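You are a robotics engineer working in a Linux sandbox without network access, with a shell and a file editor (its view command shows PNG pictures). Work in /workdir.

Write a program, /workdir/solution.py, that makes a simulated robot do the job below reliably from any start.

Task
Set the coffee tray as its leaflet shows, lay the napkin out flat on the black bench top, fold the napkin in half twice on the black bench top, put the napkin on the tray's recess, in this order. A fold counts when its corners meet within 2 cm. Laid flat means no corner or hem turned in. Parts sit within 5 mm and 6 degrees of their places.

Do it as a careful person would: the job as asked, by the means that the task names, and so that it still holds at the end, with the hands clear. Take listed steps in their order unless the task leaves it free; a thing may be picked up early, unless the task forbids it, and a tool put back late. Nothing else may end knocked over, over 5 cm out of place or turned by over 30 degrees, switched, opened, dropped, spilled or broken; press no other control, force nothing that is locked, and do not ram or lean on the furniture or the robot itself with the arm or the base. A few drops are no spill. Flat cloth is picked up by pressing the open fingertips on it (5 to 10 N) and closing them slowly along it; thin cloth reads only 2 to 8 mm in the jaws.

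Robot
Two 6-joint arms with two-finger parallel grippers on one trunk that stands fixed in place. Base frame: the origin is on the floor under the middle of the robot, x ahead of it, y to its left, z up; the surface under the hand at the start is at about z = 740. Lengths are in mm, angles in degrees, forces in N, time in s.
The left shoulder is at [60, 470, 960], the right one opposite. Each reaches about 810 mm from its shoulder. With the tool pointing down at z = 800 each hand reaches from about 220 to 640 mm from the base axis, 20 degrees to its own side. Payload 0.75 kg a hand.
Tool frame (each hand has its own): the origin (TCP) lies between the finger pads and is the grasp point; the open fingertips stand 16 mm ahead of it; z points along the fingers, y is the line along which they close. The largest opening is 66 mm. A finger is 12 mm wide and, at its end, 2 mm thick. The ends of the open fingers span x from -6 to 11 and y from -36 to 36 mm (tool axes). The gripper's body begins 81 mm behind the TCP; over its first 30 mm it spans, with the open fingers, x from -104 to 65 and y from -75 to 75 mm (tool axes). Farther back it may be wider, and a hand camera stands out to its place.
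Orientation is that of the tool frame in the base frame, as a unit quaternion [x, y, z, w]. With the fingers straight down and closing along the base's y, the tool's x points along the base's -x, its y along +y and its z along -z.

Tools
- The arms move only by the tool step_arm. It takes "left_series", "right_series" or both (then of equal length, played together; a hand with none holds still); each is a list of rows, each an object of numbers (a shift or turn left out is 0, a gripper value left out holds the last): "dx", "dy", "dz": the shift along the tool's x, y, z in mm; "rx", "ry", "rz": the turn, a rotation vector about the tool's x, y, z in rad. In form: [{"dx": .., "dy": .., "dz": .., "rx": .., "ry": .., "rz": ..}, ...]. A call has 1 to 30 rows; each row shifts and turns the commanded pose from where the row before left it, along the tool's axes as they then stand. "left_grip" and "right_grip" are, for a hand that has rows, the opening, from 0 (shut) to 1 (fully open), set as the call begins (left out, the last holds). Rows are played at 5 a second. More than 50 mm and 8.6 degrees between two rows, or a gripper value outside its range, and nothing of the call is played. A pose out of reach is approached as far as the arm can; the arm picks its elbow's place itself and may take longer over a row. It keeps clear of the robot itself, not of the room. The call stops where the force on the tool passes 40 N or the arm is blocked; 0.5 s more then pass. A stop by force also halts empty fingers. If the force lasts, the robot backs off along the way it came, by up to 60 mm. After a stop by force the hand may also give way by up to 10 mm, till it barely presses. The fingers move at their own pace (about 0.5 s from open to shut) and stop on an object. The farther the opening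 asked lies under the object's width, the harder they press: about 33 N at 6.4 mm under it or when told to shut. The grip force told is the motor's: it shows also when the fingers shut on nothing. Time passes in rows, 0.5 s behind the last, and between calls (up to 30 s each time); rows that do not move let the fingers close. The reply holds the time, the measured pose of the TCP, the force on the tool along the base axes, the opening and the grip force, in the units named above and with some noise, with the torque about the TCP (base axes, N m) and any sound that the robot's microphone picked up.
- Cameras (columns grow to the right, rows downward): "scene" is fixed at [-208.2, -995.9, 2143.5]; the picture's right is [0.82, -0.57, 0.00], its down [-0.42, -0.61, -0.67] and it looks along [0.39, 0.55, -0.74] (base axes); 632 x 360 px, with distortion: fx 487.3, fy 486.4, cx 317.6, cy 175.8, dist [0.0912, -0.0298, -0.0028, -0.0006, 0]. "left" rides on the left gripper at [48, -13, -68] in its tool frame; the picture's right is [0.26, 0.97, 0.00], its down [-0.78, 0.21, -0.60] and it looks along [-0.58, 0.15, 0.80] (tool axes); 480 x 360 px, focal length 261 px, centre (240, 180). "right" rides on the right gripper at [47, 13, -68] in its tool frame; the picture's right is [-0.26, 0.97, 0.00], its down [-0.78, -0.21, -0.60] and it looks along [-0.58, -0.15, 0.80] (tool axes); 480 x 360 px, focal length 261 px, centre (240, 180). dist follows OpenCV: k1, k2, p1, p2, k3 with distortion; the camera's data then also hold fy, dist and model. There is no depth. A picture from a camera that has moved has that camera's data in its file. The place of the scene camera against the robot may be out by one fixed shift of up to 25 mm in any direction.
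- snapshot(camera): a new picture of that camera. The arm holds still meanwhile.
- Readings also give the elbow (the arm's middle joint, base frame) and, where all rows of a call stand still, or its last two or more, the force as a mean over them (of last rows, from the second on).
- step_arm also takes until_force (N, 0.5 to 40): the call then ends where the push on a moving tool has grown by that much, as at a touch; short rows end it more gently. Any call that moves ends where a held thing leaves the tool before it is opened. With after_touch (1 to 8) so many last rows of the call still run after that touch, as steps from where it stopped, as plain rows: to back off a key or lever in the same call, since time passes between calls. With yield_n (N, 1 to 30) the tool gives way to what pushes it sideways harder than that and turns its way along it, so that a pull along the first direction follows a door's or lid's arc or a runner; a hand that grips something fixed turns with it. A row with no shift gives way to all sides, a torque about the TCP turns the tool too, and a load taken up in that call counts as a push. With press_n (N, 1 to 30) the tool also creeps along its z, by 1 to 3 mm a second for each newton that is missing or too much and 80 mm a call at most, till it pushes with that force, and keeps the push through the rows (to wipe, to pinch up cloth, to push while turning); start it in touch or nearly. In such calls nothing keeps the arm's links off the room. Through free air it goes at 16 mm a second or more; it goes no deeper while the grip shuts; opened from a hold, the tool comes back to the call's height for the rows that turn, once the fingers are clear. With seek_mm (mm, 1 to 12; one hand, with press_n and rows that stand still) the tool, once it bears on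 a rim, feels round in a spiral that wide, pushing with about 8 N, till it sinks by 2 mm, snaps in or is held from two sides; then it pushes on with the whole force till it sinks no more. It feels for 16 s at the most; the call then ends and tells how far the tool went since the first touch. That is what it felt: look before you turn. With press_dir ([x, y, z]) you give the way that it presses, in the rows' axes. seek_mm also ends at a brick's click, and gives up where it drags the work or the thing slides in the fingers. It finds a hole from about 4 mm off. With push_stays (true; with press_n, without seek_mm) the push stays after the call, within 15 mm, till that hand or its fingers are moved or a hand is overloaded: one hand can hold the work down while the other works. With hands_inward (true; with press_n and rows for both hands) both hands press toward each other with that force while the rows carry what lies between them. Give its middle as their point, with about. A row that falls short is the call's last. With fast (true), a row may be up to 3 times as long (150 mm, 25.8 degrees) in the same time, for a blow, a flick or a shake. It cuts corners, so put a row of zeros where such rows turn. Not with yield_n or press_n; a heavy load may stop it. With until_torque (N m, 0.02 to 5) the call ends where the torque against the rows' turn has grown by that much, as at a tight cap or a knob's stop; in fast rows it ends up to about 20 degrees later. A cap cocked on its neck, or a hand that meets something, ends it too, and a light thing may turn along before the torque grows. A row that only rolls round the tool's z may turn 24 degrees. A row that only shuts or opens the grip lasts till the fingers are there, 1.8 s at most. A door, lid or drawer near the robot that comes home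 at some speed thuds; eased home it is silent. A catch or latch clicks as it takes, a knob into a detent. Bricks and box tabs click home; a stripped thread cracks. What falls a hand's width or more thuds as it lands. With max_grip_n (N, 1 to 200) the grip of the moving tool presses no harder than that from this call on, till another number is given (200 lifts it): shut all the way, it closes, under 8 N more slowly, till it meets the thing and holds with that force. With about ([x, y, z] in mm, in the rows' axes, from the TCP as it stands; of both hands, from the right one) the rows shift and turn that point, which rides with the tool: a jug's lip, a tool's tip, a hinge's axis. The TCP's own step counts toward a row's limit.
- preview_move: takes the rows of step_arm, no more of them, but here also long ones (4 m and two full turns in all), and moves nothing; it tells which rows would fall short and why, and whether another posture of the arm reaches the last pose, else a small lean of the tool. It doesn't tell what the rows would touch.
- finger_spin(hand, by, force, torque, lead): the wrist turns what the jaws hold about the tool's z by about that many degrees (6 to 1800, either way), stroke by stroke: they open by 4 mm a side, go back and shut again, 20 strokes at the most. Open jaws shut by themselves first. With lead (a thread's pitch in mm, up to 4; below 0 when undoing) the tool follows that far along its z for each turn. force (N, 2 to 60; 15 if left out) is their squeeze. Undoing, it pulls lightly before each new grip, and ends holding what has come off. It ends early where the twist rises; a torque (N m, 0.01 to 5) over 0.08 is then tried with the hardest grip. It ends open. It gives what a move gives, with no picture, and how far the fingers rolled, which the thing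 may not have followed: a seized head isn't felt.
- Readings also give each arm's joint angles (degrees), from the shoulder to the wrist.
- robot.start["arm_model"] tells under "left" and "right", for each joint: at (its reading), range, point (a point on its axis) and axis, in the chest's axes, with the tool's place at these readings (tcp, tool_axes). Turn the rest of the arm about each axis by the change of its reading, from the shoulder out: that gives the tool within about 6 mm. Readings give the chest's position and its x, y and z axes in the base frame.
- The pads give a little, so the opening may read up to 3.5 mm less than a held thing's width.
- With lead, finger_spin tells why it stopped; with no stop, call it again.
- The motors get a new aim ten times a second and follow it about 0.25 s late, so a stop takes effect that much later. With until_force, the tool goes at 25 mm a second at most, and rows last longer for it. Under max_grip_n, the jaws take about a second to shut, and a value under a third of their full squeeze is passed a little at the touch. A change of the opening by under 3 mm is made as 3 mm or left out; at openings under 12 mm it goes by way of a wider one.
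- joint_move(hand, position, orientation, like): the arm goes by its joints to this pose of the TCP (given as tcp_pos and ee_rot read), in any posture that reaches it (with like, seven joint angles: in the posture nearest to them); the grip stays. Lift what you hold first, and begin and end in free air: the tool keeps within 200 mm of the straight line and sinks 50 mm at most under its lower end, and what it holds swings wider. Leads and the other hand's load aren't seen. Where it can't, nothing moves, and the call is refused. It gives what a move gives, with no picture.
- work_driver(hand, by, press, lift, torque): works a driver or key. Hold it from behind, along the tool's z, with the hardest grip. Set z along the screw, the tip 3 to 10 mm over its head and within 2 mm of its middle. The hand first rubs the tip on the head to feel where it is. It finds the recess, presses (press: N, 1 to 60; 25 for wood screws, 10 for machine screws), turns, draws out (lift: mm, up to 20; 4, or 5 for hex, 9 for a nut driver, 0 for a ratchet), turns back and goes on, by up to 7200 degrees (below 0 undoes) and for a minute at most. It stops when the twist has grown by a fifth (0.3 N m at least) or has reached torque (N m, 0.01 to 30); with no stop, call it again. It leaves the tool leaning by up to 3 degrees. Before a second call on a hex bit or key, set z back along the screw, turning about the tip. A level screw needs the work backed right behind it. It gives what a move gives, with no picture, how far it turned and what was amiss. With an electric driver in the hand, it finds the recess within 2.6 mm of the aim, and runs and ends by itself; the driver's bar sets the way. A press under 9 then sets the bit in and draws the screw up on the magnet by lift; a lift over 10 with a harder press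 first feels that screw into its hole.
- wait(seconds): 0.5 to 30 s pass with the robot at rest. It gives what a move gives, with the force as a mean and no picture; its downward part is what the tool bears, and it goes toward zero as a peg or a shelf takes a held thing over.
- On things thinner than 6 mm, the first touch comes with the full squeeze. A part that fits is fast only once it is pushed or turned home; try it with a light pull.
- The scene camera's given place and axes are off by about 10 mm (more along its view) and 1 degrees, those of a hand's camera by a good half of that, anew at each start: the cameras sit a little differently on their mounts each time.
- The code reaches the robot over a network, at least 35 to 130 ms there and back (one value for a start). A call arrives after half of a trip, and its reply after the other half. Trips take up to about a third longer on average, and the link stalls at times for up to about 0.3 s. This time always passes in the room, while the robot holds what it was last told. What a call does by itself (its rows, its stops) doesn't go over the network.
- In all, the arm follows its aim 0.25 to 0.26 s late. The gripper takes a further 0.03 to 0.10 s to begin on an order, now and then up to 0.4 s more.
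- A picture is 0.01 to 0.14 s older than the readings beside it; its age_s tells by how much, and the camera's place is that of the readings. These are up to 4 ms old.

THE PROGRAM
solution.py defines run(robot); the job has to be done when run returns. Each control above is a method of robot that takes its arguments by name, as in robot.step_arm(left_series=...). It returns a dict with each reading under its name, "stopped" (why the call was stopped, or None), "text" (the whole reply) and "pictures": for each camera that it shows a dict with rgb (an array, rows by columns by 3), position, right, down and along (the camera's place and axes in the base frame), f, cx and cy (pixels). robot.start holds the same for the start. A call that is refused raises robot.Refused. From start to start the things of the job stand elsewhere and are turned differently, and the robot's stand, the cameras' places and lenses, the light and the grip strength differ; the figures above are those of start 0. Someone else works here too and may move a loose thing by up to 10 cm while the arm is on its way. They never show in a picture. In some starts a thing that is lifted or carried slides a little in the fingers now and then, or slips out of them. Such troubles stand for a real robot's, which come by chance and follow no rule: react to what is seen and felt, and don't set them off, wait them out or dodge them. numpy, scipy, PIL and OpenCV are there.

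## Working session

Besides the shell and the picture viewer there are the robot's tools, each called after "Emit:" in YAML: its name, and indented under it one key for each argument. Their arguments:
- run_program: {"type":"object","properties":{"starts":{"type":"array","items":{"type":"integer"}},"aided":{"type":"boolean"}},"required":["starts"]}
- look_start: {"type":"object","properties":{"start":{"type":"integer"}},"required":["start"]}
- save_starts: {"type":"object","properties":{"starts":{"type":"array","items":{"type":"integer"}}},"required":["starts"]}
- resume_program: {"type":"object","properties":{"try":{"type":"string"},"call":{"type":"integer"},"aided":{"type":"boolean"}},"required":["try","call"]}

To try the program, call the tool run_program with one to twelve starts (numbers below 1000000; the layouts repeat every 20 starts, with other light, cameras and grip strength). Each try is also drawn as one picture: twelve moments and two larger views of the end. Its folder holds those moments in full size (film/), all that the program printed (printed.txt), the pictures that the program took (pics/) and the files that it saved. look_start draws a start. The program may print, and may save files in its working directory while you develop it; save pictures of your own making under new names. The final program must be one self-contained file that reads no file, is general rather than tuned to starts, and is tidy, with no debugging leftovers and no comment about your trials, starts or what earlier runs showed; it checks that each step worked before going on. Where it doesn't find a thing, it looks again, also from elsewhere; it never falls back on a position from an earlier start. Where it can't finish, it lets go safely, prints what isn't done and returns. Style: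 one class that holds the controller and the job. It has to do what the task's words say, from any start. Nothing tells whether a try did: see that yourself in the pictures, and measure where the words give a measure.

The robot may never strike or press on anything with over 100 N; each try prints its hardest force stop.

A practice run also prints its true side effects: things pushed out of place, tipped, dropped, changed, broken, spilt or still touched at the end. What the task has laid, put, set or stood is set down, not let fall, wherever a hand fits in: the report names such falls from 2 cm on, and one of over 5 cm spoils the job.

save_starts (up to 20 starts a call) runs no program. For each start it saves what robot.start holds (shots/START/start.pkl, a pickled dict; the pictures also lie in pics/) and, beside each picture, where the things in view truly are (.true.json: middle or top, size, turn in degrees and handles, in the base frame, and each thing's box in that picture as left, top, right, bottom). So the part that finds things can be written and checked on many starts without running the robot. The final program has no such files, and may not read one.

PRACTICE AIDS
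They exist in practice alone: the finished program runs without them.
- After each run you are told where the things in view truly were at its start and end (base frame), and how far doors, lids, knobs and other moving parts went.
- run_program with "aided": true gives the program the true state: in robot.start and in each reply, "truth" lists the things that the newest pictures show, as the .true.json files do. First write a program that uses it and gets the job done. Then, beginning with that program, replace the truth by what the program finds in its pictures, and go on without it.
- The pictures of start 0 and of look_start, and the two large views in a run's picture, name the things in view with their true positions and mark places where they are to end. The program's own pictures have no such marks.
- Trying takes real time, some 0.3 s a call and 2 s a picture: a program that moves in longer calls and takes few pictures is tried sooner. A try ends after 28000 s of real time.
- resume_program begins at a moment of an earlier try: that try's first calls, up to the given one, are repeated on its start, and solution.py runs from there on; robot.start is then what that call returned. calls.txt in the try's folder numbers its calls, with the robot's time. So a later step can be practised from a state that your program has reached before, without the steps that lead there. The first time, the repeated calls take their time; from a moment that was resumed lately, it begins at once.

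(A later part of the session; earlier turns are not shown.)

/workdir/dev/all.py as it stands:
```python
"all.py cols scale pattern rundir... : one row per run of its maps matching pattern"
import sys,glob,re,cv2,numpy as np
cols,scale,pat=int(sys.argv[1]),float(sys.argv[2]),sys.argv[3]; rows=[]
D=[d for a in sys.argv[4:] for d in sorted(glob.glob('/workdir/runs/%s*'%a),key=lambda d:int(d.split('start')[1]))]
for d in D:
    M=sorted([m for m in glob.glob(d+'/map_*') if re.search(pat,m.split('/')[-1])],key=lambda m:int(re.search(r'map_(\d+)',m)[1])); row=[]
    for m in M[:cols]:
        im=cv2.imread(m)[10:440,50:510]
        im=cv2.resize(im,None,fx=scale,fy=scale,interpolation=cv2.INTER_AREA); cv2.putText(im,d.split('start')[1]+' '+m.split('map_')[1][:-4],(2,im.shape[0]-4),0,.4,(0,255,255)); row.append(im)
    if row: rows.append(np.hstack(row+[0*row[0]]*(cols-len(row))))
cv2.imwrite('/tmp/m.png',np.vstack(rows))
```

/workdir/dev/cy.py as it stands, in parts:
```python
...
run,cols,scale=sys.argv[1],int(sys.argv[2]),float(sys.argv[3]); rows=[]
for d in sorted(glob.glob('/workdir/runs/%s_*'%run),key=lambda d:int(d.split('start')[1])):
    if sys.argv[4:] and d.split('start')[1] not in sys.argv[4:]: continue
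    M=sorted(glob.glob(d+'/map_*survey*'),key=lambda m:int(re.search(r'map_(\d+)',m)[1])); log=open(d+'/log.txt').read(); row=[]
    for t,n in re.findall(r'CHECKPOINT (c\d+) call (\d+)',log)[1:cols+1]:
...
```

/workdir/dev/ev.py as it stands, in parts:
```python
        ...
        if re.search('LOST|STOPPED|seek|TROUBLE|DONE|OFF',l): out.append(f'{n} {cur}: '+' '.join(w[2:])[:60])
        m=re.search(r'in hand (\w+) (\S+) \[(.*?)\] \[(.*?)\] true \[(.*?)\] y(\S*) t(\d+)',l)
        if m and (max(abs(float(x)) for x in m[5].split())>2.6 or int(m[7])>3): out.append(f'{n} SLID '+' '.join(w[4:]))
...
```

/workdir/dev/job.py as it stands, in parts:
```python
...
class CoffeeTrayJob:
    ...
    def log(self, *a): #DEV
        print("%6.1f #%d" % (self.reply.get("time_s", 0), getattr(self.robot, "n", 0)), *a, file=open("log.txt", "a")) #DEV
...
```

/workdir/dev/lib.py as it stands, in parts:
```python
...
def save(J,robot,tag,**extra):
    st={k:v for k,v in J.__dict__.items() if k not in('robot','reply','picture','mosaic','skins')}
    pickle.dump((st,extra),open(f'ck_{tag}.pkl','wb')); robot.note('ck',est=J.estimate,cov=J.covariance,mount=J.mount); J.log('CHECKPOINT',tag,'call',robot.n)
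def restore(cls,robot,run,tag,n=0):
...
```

```bash
cd /workdir; cat > dev/st.py <<'E'
"st.py RUN [starts]: compact story"
import sys,glob,re
for d in sorted(glob.glob('/workdir/runs/%s_*'%sys.argv[1]),key=lambda d:int(d.split('start')[1])):
    if sys.argv[2:] and d.split('start')[1] not in sys.argv[2:]: continue
    out='== '+d.split('start')[1]
    for l in open(d+'/log.txt'):
        w=l.split(); 
        if len(w)<3: continue
        n,k=w[1],w[2]; rest=re.sub(r'\s+',' ',' '.join(w[3:])).replace('[ ','[').replace('.]',']').replace('. ',' ')
        if k=='CHECKPOINT' and re.match(r'c\d',w[3]): out+='\n %s%s'%(w[3],n)
        elif k=='firm': out+=' %s%s'%(w[3][0].upper(),w[4])
        elif k=='clamp': out+=' clamp%s'%w[3]
        elif k=='corner': out+=' (%s f%s)'%(re.search(r'\[(.*?)\]',rest)[1].strip(),w[-1])
        elif k in('hem','lowest'): out+=' %s %s'%(k,rest)
        elif k=='STOPPED': out+=' STOP%s(%s)'%(n,rest[:75])
        elif k=='TRUTH' and w[3] in('laid',): out+=' LAID%s=%s'%(n,w[-2])
        elif k=='TRUTH' and w[3]=='survey': out+=' s%s'%w[4]
        elif k.startswith('!'): out+=' %s %s'%(k,rest)
    print(out)
E
python3 dev/st.py 054; python3 dev/all.py 11 0.37 'survey|nearr' 054_
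```

```text
== 0 s0.21
 c0#43 hem 21 [277 181] L2.4 lowest False lowest False lowest False s0.16
 c1#72 hem 40 [110 77] L4.1 s0.17 hem 64 [183 99] L2.0 lowest [-2 -38 -186] clamp0.0 lowest [-2 -39 -189] clamp0.0 lowest [4 -32 -192] clamp0.0 s0.18
 c2#125 hem 61 [108 121] L2.0 lowest [13 -59 -303] clamp1.4 (72 34 f3) R2.0 LAID#157=0.82 s0.85 (310 64 f10) L2.4 s0.82 (26 98 f70) R1.7 (9 323 f13) L2.0 LAID#205=0.79 STOP#206(None ['row 1 (row 1: the arm is stretched; short by 0.0 mm and 3.0 degrees)) s0.82
 c9#215
== 2 s0.23
 c0#45 hem 30 [100 129] L2.6 lowest [69 85 -327] clamp0.0 lowest [51 87 -342] STOP#67(None ["row 3 (row 3: the arm can't take that pose from this posture; short ) clamp0.0 lowest [86 87 -396] STOP#76(None ['row 2 (row 2: joint 6 at its end (1 is at the shoulder); short by 7.) clamp0.0 s0.18
 c1#87 hem 32 [143 246] L2.9 s0.19 hem 45 [202 175] L1.9 lowest [37 -8 -165] clamp1.5 (127 105 f68) R0.0 (119 98 f34) R4.2 LAID#147=0.19 s0.19 s0.22
 c2#161 hem 9 [88 124] L1.9 lowest [4 -17 -234] clamp2.0 s0.25
 c9#197
== 4 s0.25
 c0#46 hem 14 [268 160] L6.6 s0.26 hem 40 [257 175] L5.9 s0.26 hem 39 [181 23] L5.2 s0.26 hem 69 [244 193] L1.8 lowest [33 45 -288] clamp0.0 lowest [34 -6 -237] clamp0.0 lowest [-5 7 -264] clamp0.0 s0.18
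 c1#126 hem 59 [219 106] L3.8 s0.18 hem 61 [133 137] L1.8 lowest [55 71 -396] clamp0.0 STOP#160(stopped in row 7 (right hand): the force on the tool passed its limit at 54) lowest [57 91 -351] STOP#164(stopped in row 3 (right hand): the force on the tool passed its limit at 67) clamp0.0 STOP#167(stopped in row 2 (right hand): the force on the tool passed its limit at 60) STOP#171(stopped in row 7 (right hand): the force on the tool passed its limit at 70) lowest [47 92 -354] STOP#176(stopped in row 1 (right hand): the force on the tool passed its limit at 81) clamp0.0 STOP#178(stopped in row 2 (right hand): the force on the tool passed its limit at 76) STOP#180(stopped in row 2 (right hand): the force on the tool passed its limit at 75) STOP#181(stopped in row 15 (right hand): the force on the tool passed its limit at 8) s0.04
 c2#188 STOP#190(stopped in row 2 (right hand): the force on the tool passed its limit at 76) s0.04
 c9#194
== 5 s0.22
 c0#44 hem 41 [201 176] L0.0 s0.23 hem 45 [191 175] L1.8 lowest [97 61 -354] clamp0.0 lowest [96 78 -351] clamp0.0 STOP#84(None ['row 18 (row 18: joint 6 at its end (1 is at the shoulder); short by ) lowest False s0.18
 c1#96 hem 46 [123 139] L0.0 s0.18 hem 43 [147 82] L1.4 lowest [79 59 -264] clamp0.0 lowest [82 41 -270] clamp0.0 lowest [61 25 -258] clamp0.0 s0.16
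 c2#151 hem 43 [164 204] L3.9 s0.16 hem 43 [180 206] L2.2 lowest [79 32 -288] clamp0.0 lowest [73 22 -291] clamp0.0 lowest [73 25 -282] clamp0.0 s0.13
 c9#205
== 9 s0.21
 c0#46 hem 21 [144 125] L1.8 lowest [47 4 -303] STOP#62(None ["row 5 (row 5: the arm can't take that pose from this posture; short ) clamp0.0 lowest [50 15 -315] STOP#71(None ["row 5 (row 5: the arm can't take that pose from this posture; short ) clamp0.0 lowest [46 25 -306] STOP#80(None ["row 3 (row 3: the arm can't take that pose from this posture; short ) clamp0.0 s0.22
 c1#91 hem 52 [187 96] L2.0 lowest [63 74 -261] clamp0.0 lowest [55 84 -279] clamp0.0 lowest [47 80 -270] clamp0.0 s0.17
 c2#132 hem 35 [196 119] L8.4 s0.17 hem 47 [191 115] L5.0 s0.17 hem 64 [210 51] L1.7 lowest [68 78 -369] STOP#174(None ["row 2 (row 2: the arm can't take that pose from this posture; short ) clamp0.0 lowest [52 41 -336] STOP#183(None ["row 4 (row 4: the arm can't take that pose from this posture; short ) clamp0.0 lowest [24 19 -321] clamp1.4 (25 33 f15) R0.0 (21 29 f4) R2.4 LAID#220=0.86 s0.89 (309 47 f2) L3.9 s0.80 (37 53 f37) R2.4 (52 330 f11) L4.3 LAID#269=0.81 s0.84
 c9#278
== 11 s0.22
 c0#46 hem 22 [232 62] L5.4 s0.23 hem 21 [233 56] L2.4 lowest [78 75 -357] STOP#76(None ["row 1 (row 1: the arm can't take that pose from this posture; short ) clamp0.0 lowest [29 -11 -225] clamp1.7 (127 22 f56) R8.5 LAID#103=0.56 s0.55 (169 334 f23) L2.7 s0.35 s0.35
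 c1#142 hem 23 [240 310] L8.5 s0.35 hem 27 [166 209] L3.1 s0.36 hem 32 [261 250] L5.1 s0.37 hem 44 [240 78] L2.0 lowest [-13 70 -249] clamp0.0 lowest [8 87 -258] clamp0.0 lowest [-3 0 -291] clamp0.0 STOP#215(None ['row 1 (row 1: joint 4 at its end (1 is at the shoulder); short by 4.) s0.20
 c2#224 hem 46 [61 46] L2.0 lowest [-18 -52 -189] clamp0.0 lowest [-17 -55 -189] clamp0.0 lowest [-17 -57 -189] clamp0.0 s0.21
 c9#266
```

View /tmp/m.png

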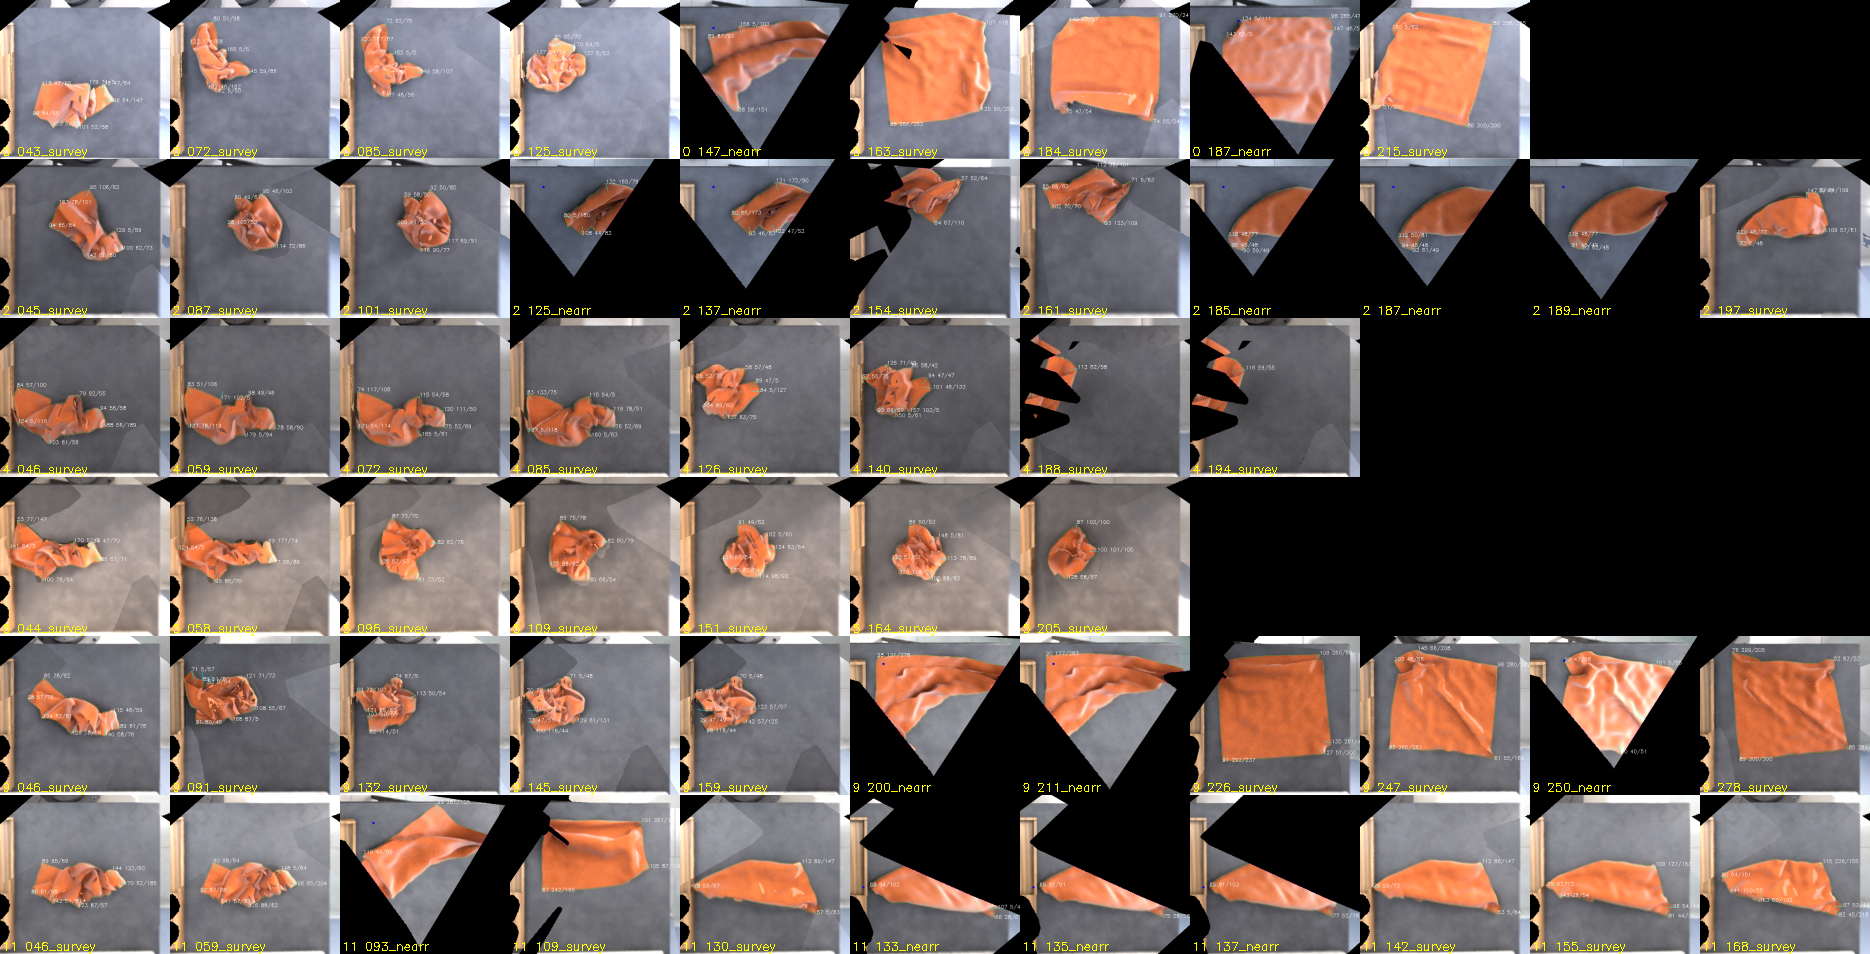

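```bash
cd /workdir; ls; wc -l src/*.py
```

```text
__pycache__
dev
exp
pics
runs
shots
solution.py
src
start0
    79 src/00_head.py
    89 src/05_helpers.py
   240 src/10_arm.py
   113 src/20_camera.py
   236 src/30_tray.py
    73 src/40_room.py
   189 src/42_parts_see.py
   291 src/45_parts_move.py
    90 src/50_napkin.py
   129 src/60_cloth.py
   191 src/65_spread.py
    40 src/80_dev.py
  1760 total
```

```bash
cd /workdir; cat src/00_head.py src/05_helpers.py src/10_arm.py
```

```text
"""Sets the coffee tray, then spreads the napkin, folds it twice and lays it in the tray's recess.

Lengths are in mm and angles in degrees.  Poses are (position, rotation matrix) in the base frame.
The tray doubles as a calibration target: every picture of it refines a model of each arm's errors.
"""
import itertools
from types import SimpleNamespace as Record

import cv2
import numpy as np
from scipy import ndimage
from scipy.spatial.transform import Rotation

UP = np.array([0.0, 0.0, 1.0])
SIDE = {"left": -1, "right": 1}
OTHER = {"left": "right", "right": "left"}

# Arm: link lengths, joint limits kept a little inside the true ones, and the joints' softness.
UPPER_ARM, ELBOW_OFFSET, FOREARM, HAND = 300.0, 60.0, 300.0, 200.0
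JOINT_LOW = np.array([-100.0, -60.0, 27.0, -150.0, 12.0, -168.0])
JOINT_HIGH = np.array([100.0, 70.5, 160.0, 150.0, 120.0, 168.0])
COMPLIANCE = np.array([1.0, 0.19, 0.21, 3.0, 1.2, 3.0])  # degrees per N m
STAND_X = 256.0  # how near a low gripper's body may come to the robot's stand
FREE_FORCE = 2.0  # the upward force that friction makes a hand read on its way down

# Gripper, in the tool frame; a finger's y counts outward from half the opening.
OPENING = 66.0
GRIP = 20.0  # squeeze on the parts, N
TIP = np.array([2.5, 0.0, 16.5])
FINGER_SECTIONS = ((17.0, -2.0, 8.0, 0.0, 2.5), (-36.0, -24.0, 27.0, 4.0, 26.0), (-70.0, -22.0, 22.0, 4.0, 27.0))
BODY_BOXES = (((-23, -76, -99), (21, 76, -75)), ((15, -26, -96), (68, 26, -66)), ((-118, -23, -138), (-20, 23, -95)),
              ((-40, -32, -230), (32, 32, -95)))

# Spread of the arm errors: joint offsets, base shift, base lean, camera shift, camera turn.
ERROR_SPREAD = np.array([0.7, 0.7, 1.0, 2.5, 2.0, 2.0, 5, 5, 3, 0.35, 0.35, 5, 5, 5, 0.8, 0.8, 0.8])
ERRORS = {"left": np.arange(17), "right": np.arange(17, 34)}
TRAY_POSE = np.arange(34, 37)

# Tray, in its own frame: u points from the recess to the seats, v to the left.
BENCH_Z, RECESS_Z, PLATE_Z, RIM_Z = 740.0, 748.0, 755.0, 758.0
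TRAY_HALF = np.array([172.0, 115.0])
PLATE_U, RECESS_U = 26.0, -69.0
SEATS = {"glass": (132.5, 72.8, 21.1), "dish": (132.5, 0.0, 25.6), "pumpkin": (132.5, -72.8, 23.1),
         "pot": (61.7, 72.8, 25.4), "jug": (61.7, 0.0, 19.6), "saucer": (61.7, -72.8, 27.4)}

# The parts in the leaflet's order.
#   rim: height, then the radii of the edges seen there; bulge: half height of a rounded body; skirt: a disc's thickness
#   hue: log(R/G), log(G/B) and log brightness against the bench; patch: the radii between which that colour shows
#   grip: width, fingertips' height and pad depth of the hold; lug: reach and radius of a handle or spout
#   on: the part that carries it; foot: the height of its foot when set; yaw and period: its turn when set
PARTS = {name: Record(**{"bulge": 0.0, "skirt": 0.0, "lug": None, "on": None, "foot": RECESS_Z, "yaw": None, "period": 360.0, **spec})
         for name, spec in dict(
    glass=dict(radius=23.0, height=72.0, rim=(72.0, 21.3, 23.1), hue=(0.0, 0.0, 0.1), patch=(0, 20), grip=(45, 51, 9)),
    dish=dict(radius=24.5, height=12.0, rim=(11.5, 22.0, 24.8), hue=(0.23, 0.8, 0.4), patch=(0, 22), grip=(49, 5.5, 3)),
    candle=dict(radius=19.0, height=22.0, rim=(22.0, 19.1), hue=(0.02, 0.08, 1.1), patch=(0, 18), grip=(38, 11, 5),
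                on="dish", foot=752.0),
    pumpkin=dict(radius=25.5, height=46.0, rim=(19.0, 25.0), hue=(0.55, 0.85, 0.45), patch=(6, 22), grip=(49, 13, 6),
                 bulge=21.0, yaw=0.0, period=36.0),
    pot=dict(radius=25.0, height=38.0, rim=(38.0, 22.0, 24.8), hue=(0.42, 0.1, 0.2), patch=(22.5, 25), grip=(49, 19, 9)),
    lid=dict(radius=26.0, height=26.0, rim=(12.0, 26.0), hue=(0.15, 0.24, 0.65), patch=(0, 24), grip=(17, 16, 4),
             skirt=4.0, on="pot", foot=779.0),
    jug=dict(radius=20.5, height=52.0, rim=(52.0, 15.0, 18.3), hue=(0.02, 0.08, 1.0), patch=(15, 18), grip=(36.5, 36, 12),
             lug=(18.0, 6.0), yaw=90.0),
    saucer=dict(radius=29.0, height=16.0, rim=(16.0, 29.1), hue=(0.02, 0.08, 1.0), patch=(0, 28), grip=(57, 9, 4)),
    cup=dict(radius=26.5, height=50.0, rim=(50.0, 23.8, 26.7), hue=(-0.22, 0.14, 0.2), patch=(24, 26.5), grip=(53, 31, 9),
             lug=(35.0, 9.0), yaw=-90.0, on="saucer", foot=753.0),
).items()}

HEADINGS, TILTS = np.arange(-180.0, 180.0, 6.0), np.arange(-42.0, 52.0, 3.0)  # the holds that are tried

# The bench in the frame of the tray as first seen: where parts may stand and where the napkin has room (each as near
# right and far left corner), the wall, the two leaning leaflets (foot, end, side) and the next table's things.
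PARTS_AREA = np.array([[-215.0, -312.0], [350.0, 115.0]])
BENCH_FREE = np.array([[-205.0, 117.0], [222.0, 500.0]])
WALL_U = 378.0
LEAFLETS = ((218.0, 90.0, 1), (170.0, -308.0, -1))
CLUTTER_V, CLUTTER_Z = -335.0, 772.0

NAPKIN = 296.0  # side

def turn(axis, degrees):
    """Rotation matrix about the x, y or z axis."""
    c, s = np.cos(np.radians(degrees)), np.sin(np.radians(degrees))
    if axis == "x":
        return np.array([[1, 0, 0], [0, c, -s], [0, s, c]])
    if axis == "y":
        return np.array([[c, 0, s], [0, 1, 0], [-s, 0, c]])
    return np.array([[c, -s, 0], [s, c, 0], [0, 0, 1]])


def spin(vector):
    """Rotation matrix of a rotation vector in degrees."""
    return cv2.Rodrigues(np.radians(np.asarray(vector, float)))[0]


def spin_vector(matrix):
    return np.degrees(Rotation.from_matrix(matrix).as_rotvec())


def tool_axes(heading, tilt=0.0):
    """Tool orientation whose camera looks toward `heading`; a positive tilt leans the fingers that way."""
    return turn("z", heading) @ turn("y", 180.0 - tilt)


def wrap(degrees, period=360.0):
    return (degrees + period / 2) % period - period / 2


def bearing(vector):
    return np.degrees(np.arctan2(vector[1], vector[0]))


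def direction(degrees):
    """Level unit vector (or vectors) at the given bearing."""
    a = np.radians(degrees)
    return np.stack([np.cos(a), np.sin(a), np.zeros_like(a)], -1)


def length(vectors):
    return np.linalg.norm(vectors, axis=-1)


def unit(vectors):
    return vectors / np.maximum(length(vectors), 1e-9)[..., None]


def at_height(point, z):
    return np.array([point[0], point[1], z], float)


def at_height_all(points, z):
    return points * [1, 1, 0] + z * UP


def box_corners(low, high):
    return np.array(np.meshgrid(*zip(low, high), indexing="ij"), float).reshape(3, -1).T


def sample(image, pixels, outside=0.0):
    """Bilinear samples of an image at an array of (column, row) positions."""
    flat = np.clip(pixels, -1e4, 1e4).reshape(-1, pixels.shape[-2], 2).astype(np.float32)
    values = cv2.remap(image, flat, None, cv2.INTER_LINEAR, borderValue=(outside,) * 4)
    return values.reshape(pixels.shape[:-1] + image.shape[2:])


class CoffeeTrayJob:
    """Controller of the two arms, and the job that it does."""

    class Trouble(Exception):
        """A step that cannot be finished."""

    def __init__(self, robot):
        self.robot = robot
        self.reading, self.gap, self.command, self.mount = {}, {}, {}, {}
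        self.note(robot.start)
        for hand in SIDE:
            position, axes = self.command[hand] = self.reading[hand]
            eye, eye_axes = self.given_pose(robot.start["pictures"][hand])
            self.mount[hand] = axes.T @ (eye - position), axes.T @ eye_axes
        self.estimate = np.zeros(37)
        self.sightings = []
        self.trace = [] #DEV
        self.covariance = np.eye(34) #DEV
        self.parts, self.heading, self.twist, self.skins = {}, {}, {}, {}
        self.done = []
        self.friction = {hand: np.zeros((2, 6)) for hand in SIDE}
        self.adrift = set()

    # ---------------------------------------------------------------- kinematics

    @staticmethod
    def shoulder(hand):
        return np.array([60.0, -470.0 * SIDE[hand], 960.0])

    def forward(self, hand, q):
        """Tool pose of the ideal arm."""
        side = SIDE[hand]
        axes = turn("z", side * q[0]) @ turn("y", q[1])
        position = self.shoulder(hand) + axes @ [ELBOW_OFFSET, 0.0, UPPER_ARM]
        axes = axes @ turn("y", q[2])
        position = position + FOREARM * axes[:, 2]
        axes = axes @ turn("z", side * q[3]) @ turn("y", q[4]) @ turn("z", side * q[5])
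        return position + HAND * axes[:, 2], axes

    def inverse(self, hand, position, axes):
        """Joint angles of the ideal arm, elbow up; a pose out of reach gives the stretched arm."""
        side, upper = SIDE[hand], np.hypot(ELBOW_OFFSET, UPPER_ARM)
        wrist = position - HAND * axes[:, 2] - self.shoulder(hand)
        bend = np.arccos(np.clip((wrist @ wrist - upper ** 2 - FOREARM ** 2) / (2 * upper * FOREARM), -1, 1))
        crook = np.arctan2(ELBOW_OFFSET, UPPER_ARM)
        lean = np.arctan2(np.hypot(*wrist[:2]), wrist[2])
        lean -= np.arctan2(FOREARM * np.sin(bend), upper + FOREARM * np.cos(bend))
        swing = np.arctan2(wrist[1], wrist[0])
        m = (turn("z", np.degrees(swing)) @ turn("y", np.degrees(lean + bend))).T @ axes
        return np.degrees([side * swing, lean - crook, bend + crook, side * np.arctan2(m[1, 2], m[0, 2]),
                           np.arccos(np.clip(m[2, 2], -1, 1)), side * np.arctan2(m[2, 1], -m[2, 0])])

    def true_pose(self, hand, q, errors=None):
        """Where the tool really is when the joints read q."""
        errors = self.estimate[ERRORS[hand]] if errors is None else errors
        position, axes = self.forward(hand, q + errors[:6])
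        lean, base = spin([errors[9], errors[10], 0.0]), self.shoulder(hand)
        return base + errors[6:9] + lean @ (position - base), lean @ axes

    def joints_for(self, hand, position, axes):
        """The joint readings at which the tool really has this pose."""
        errors = self.estimate[ERRORS[hand]]
        lean, base = spin([errors[9], errors[10], 0.0]), self.shoulder(hand)
        return self.inverse(hand, base + lean.T @ (position - base - errors[6:9]), lean.T @ axes) - errors[:6]

    def reaches(self, hand, position, axes, margin=0.0):
        """Whether the joints allow this pose, with the gripper clear of the robot's stand."""
        q = self.joints_for(hand, position, axes)
        x, _, z = self.forward(hand, q)[0] - 100 * axes[:, 2]
        clear = z > 1000 or x > STAND_X - 0.45 * max(z - 857, 0)
        return bool(clear and np.all(q > JOINT_LOW + margin) and np.all(q < JOINT_HIGH - margin))

    def joints(self, hand):
        return self.inverse(hand, *self.reading[hand])

    def pose(self, hand):
        return self.true_pose(hand, self.joints(hand))

    def camera_on_tool(self, hand, errors=None):
        errors = self.estimate[ERRORS[hand]] if errors is None else errors
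        return self.mount[hand][0] + errors[11:14], spin(errors[14:17]) @ self.mount[hand][1]

    # ---------------------------------------------------------------- motion

    def note(self, reply):
        for hand in SIDE:
            axes = Rotation.from_quat(reply[hand + "_ee_rot"]).as_matrix()
            self.reading[hand] = np.array(reply[hand + "_tcp_pos"], float), axes
            self.gap[hand] = reply[hand + "_finger_gap"]
        self.reply = reply

    def dead_band(self, hand, q):
        """Middle and half width of the range in which a joint's command may lie off its angle at rest."""
        upper, fore, tool = np.sin(np.radians([q[1] + 11.3, q[1] + q[2], q[1] + q[2] + q[4]]))
        weight = 6.2 * upper + 3.6 * fore + 0.65 * tool + 0.12  # rough torque at the shoulder, N m
        low, high = self.friction[hand]
        half = np.array([0.1, 0.45 + 0.05 * weight, 0.3, 0.15, 0.2, 0.2])
        return (np.array([0.0, -0.1 - 0.15 * weight, -0.25, 0.0, 0.0, 0.0]) + (high + low) / 2,
                np.maximum(half + (high - low) / 2, 0.4 * half))

    def play(self, aims, gap=None, step=48.0, **options):
        """Sends each hand in `aims` through its commanded joint angles; tells whether no stop came."""
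        rows, poses = {hand: [] for hand in aims}, {hand: [self.command[hand]] for hand in aims}
        for postures in zip(*aims.values()):
            moves = []
            for hand, q in zip(aims, postures):
                (position, axes), (goal, goal_axes) = poses[hand][-1], self.forward(hand, q)
                moves.append((goal - position, spin_vector(axes.T @ goal_axes)))
            count = int(max(max(1, np.ceil(length(a) / step), np.ceil(length(b) / 8.4)) for a, b in moves))
            for hand, (shift, rotation) in zip(aims, moves):
                for _ in range(count):
                    position, axes = poses[hand][-1]
                    values = np.r_[axes.T @ shift, np.radians(rotation)] / count
                    rows[hand].append(dict(zip(("dx", "dy", "dz", "rx", "ry", "rz"), values.tolist())))
                    poses[hand].append((position + shift / count, axes @ spin(rotation / count)))
        if gap is not None:
            options.update({hand + "_grip": float(np.clip(gap / OPENING, 0, 1)) for hand in aims})
        for first in range(0, max(map(len, rows.values())), 30):
            series = {hand + "_series": rows[hand][first:first + 30] for hand in aims}
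            self.note(self.robot.step_arm(**series, **options))
            if self.reply["stopped"] or any("out of reach" in key for key in self.reply):
                self.command.update({hand: self.reading[hand] for hand in aims})
                self.adrift.update(aims)
                self.log("STOPPED", self.reply["stopped"], [v for k, v in self.reply.items() if "out of reach" in k]) #DEV
                return False
            self.command.update({hand: poses[hand][:first + 31][-1] for hand in aims})
        return True

    def give(self, hand, q, force):
        """Angles by which the soft joints must be led for the fingertips to exert this force."""
        poses = [self.forward(hand, q + 0.01 * e) for e in np.vstack([np.zeros(6), np.eye(6)])]
        tips = np.array([position + axes @ TIP for position, axes in poses])
        return COMPLIANCE * ((tips[1:] - tips[0]) @ force) / np.radians(0.01) / 1000

    def follow(self, paths, rest=0, **options):
        """Moves each hand through the joint angles of its path, leading each joint by its friction.

        `rest` more rows let the arm come to a stand, and the friction is learnt from where it does.
        """
        aims, ways = {hand: [] for hand in paths}, {}
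        for hand, path in paths.items():
            if hand in self.adrift and self.tip(hand)[2] > RIM_Z + 60:
                self.synchronise(hand)
            first = before = self.joints(hand)
            middle, half = self.dead_band(hand, before)
            drag = np.clip((self.inverse(hand, *self.command[hand]) - before - middle) / half, -1, 1)
            for q in path + path[-1:] * rest:
                middle, half = self.dead_band(hand, q)
                drag = np.clip(drag + (q - before) / 0.12, -1, 1)
                aims[hand].append(q + middle + half * drag)
                before = q
            ways[hand] = np.where((before - first) * drag > 1.0, np.trunc(drag), 0)
        if not self.play(aims, **options):
            return False
        for hand, way in ways.items():
            if rest and hand not in self.adrift and self.tip(hand)[2] > BENCH_Z + 10:
                short = np.clip(paths[hand][-1] - self.joints(hand), -0.6, 0.6)
                self.friction[hand] += 0.3 * short * np.array([way < 0, way > 0])
        return True

    def bear_down(self, hand, force, floor, tries=5):
        """Leads the fingertips down until they press with this force; `floor` is where they should touch."""
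        felt = self.reply[hand + "_ft_force"][2] - FREE_FORCE
        for _ in range(tries):
            q, (position, axes) = self.joints(hand), self.pose(hand)
            air = np.clip(self.tip(hand)[2] - floor, 0, 8) if felt < 2.5 else 0.0
            lead = self.joints_for(hand, position - air * UP, axes) - q + self.give(hand, q, (felt - force) * UP)
            aim = self.inverse(hand, *self.command[hand]) + lead
            if not self.play({hand: [aim, aim, aim]}):
                return False
            felt = self.reply.get(hand + "_mean force", self.reply[hand + "_ft_force"])[2] - FREE_FORCE
            if felt > force - 1.5:
                return True
        return False

    def straight(self, hand, start, goal, step):
        """Joint angles along the straight line between two tool poses."""
        rotation = spin_vector(start[1].T @ goal[1])
        count = int(max(1, np.ceil(length(goal[0] - start[0]) / step), np.ceil(length(rotation) / 7.0)))
        return [self.joints_for(hand, start[0] + (goal[0] - start[0]) * t, start[1] @ spin(rotation * t))
                for t in np.arange(1, count + 1) / count]

    def sweep(self, hand, start, goal, step=38.0):
        """Joint angles evenly spaced between two postures."""
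        ways = [self.forward(hand, start + (goal - start) * t) for t in np.linspace(0, 1, 5)]
        travel = sum(length(b[0] - a[0]) for a, b in zip(ways, ways[1:]))
        turning = sum(length(spin_vector(a[1].T @ b[1])) for a, b in zip(ways, ways[1:]))
        count = int(max(1, np.ceil(travel / step), np.ceil(turning / 7.2)))
        return [start + (goal - start) * t for t in np.arange(1, count + 1) / count]

    def line_to(self, hand, position, axes=None, step=25.0, **options):
        start = self.pose(hand)
        goal = np.asarray(position, float), start[1] if axes is None else axes
        return self.follow({hand: self.straight(hand, start, goal, step)}, **options)

    def swing_to(self, hand, position, axes, **options):
        """Takes an empty hand to a pose by its joints, arching over what stands in the way."""
        start, goal = self.joints(hand), self.joints_for(hand, np.asarray(position, float), axes)
        path = self.sweep(hand, start, goal)
        share = np.arange(1, len(path) + 1) / len(path)

        def room(q):
            pose = self.true_pose(hand, q)
            return min(self.clearance(*pose, OPENING), self.room_beside(hand, *pose))

        least = min(25.0, room(start) - 2, room(goal) - 2)
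        for arch in range(0, 31, 5):
            raised = list(path - np.outer(np.sqrt(4 * share * (1 - share)), [0, arch, 0, 0, 0, 0]))
            if all(room(q) > least for q in raised):
                break
        if arch: self.log("arch", hand, arch, round(least)) #DEV
        return self.follow({hand: raised}, **options)

    def set_gap(self, hand, gap, **options):
        return self.play({hand: [self.inverse(hand, *self.command[hand])]}, gap=gap, **options)

    def synchronise(self, hand):
        """Makes the commanded pose known, by commanding it outright where the arm stands."""
        q = self.joints(hand)
        position, axes = self.forward(hand, q + self.dead_band(hand, q)[0])
        try:
            self.note(self.robot.joint_move(hand=hand, position=position.tolist(), like=np.insert(q, 2, 0).tolist(),
                                            orientation=Rotation.from_matrix(axes).as_quat().tolist()))
            self.command[hand] = self.reading[hand] if self.reply["stopped"] else (position, axes)
            self.adrift.discard(hand)
        except self.robot.Refused:
            pass

    def settle(self, hand, position, axes, point=np.zeros(3), within=(0.8, 1.5, 1.0), tries=6):
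        """Works a point of the tool onto its place against the joints' friction.

        `within` holds the level distance, the height and the angle that may remain.
        """
        scale, boldness, step = np.repeat(within, (2, 1, 3)), np.full(6, 0.7), np.zeros(6)

        def miss(q):
            now, now_axes = self.true_pose(hand, q)
            return np.r_[now + now_axes @ point - position - axes @ point, spin_vector(now_axes @ axes.T)] / scale

        for attempt in range(tries + 1):
            q = self.joints(hand)
            left = miss(q)
            self.trace.append(left * scale) #DEV
            if max(length(left[:2]), abs(left[2]), length(left[3:])) < 1:
                return True
            slopes = np.array([miss(q + 0.01 * e) - left for e in np.eye(6)]).T / 0.01
            before, step = step, -np.linalg.solve(slopes.T @ slopes + np.diag([1, 8, 3, 1, 1, 1]), slopes.T @ left)
            boldness[step * before < -0.01] *= 0.6
            aim = self.inverse(hand, *self.command[hand])
            middle, half = self.dead_band(hand, q)
            slack = np.maximum(half - np.sign(step) * (aim - q - middle), 0) * (np.abs(step) > 0.25 * half)
            if attempt == tries or not self.play({hand: [aim + step + boldness * np.sign(step) * slack] * 4}):
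                return False

    def park(self, hand):
        position = np.array([270.0, -440.0 * SIDE[hand], 1020.0])
        if length(self.pose(hand)[0] - position) > 40:
            self.swing_to(hand, position, tool_axes(0))

    def use(self, hand):
        """Gives one hand the whole bench."""
        self.park(OTHER[hand])
```

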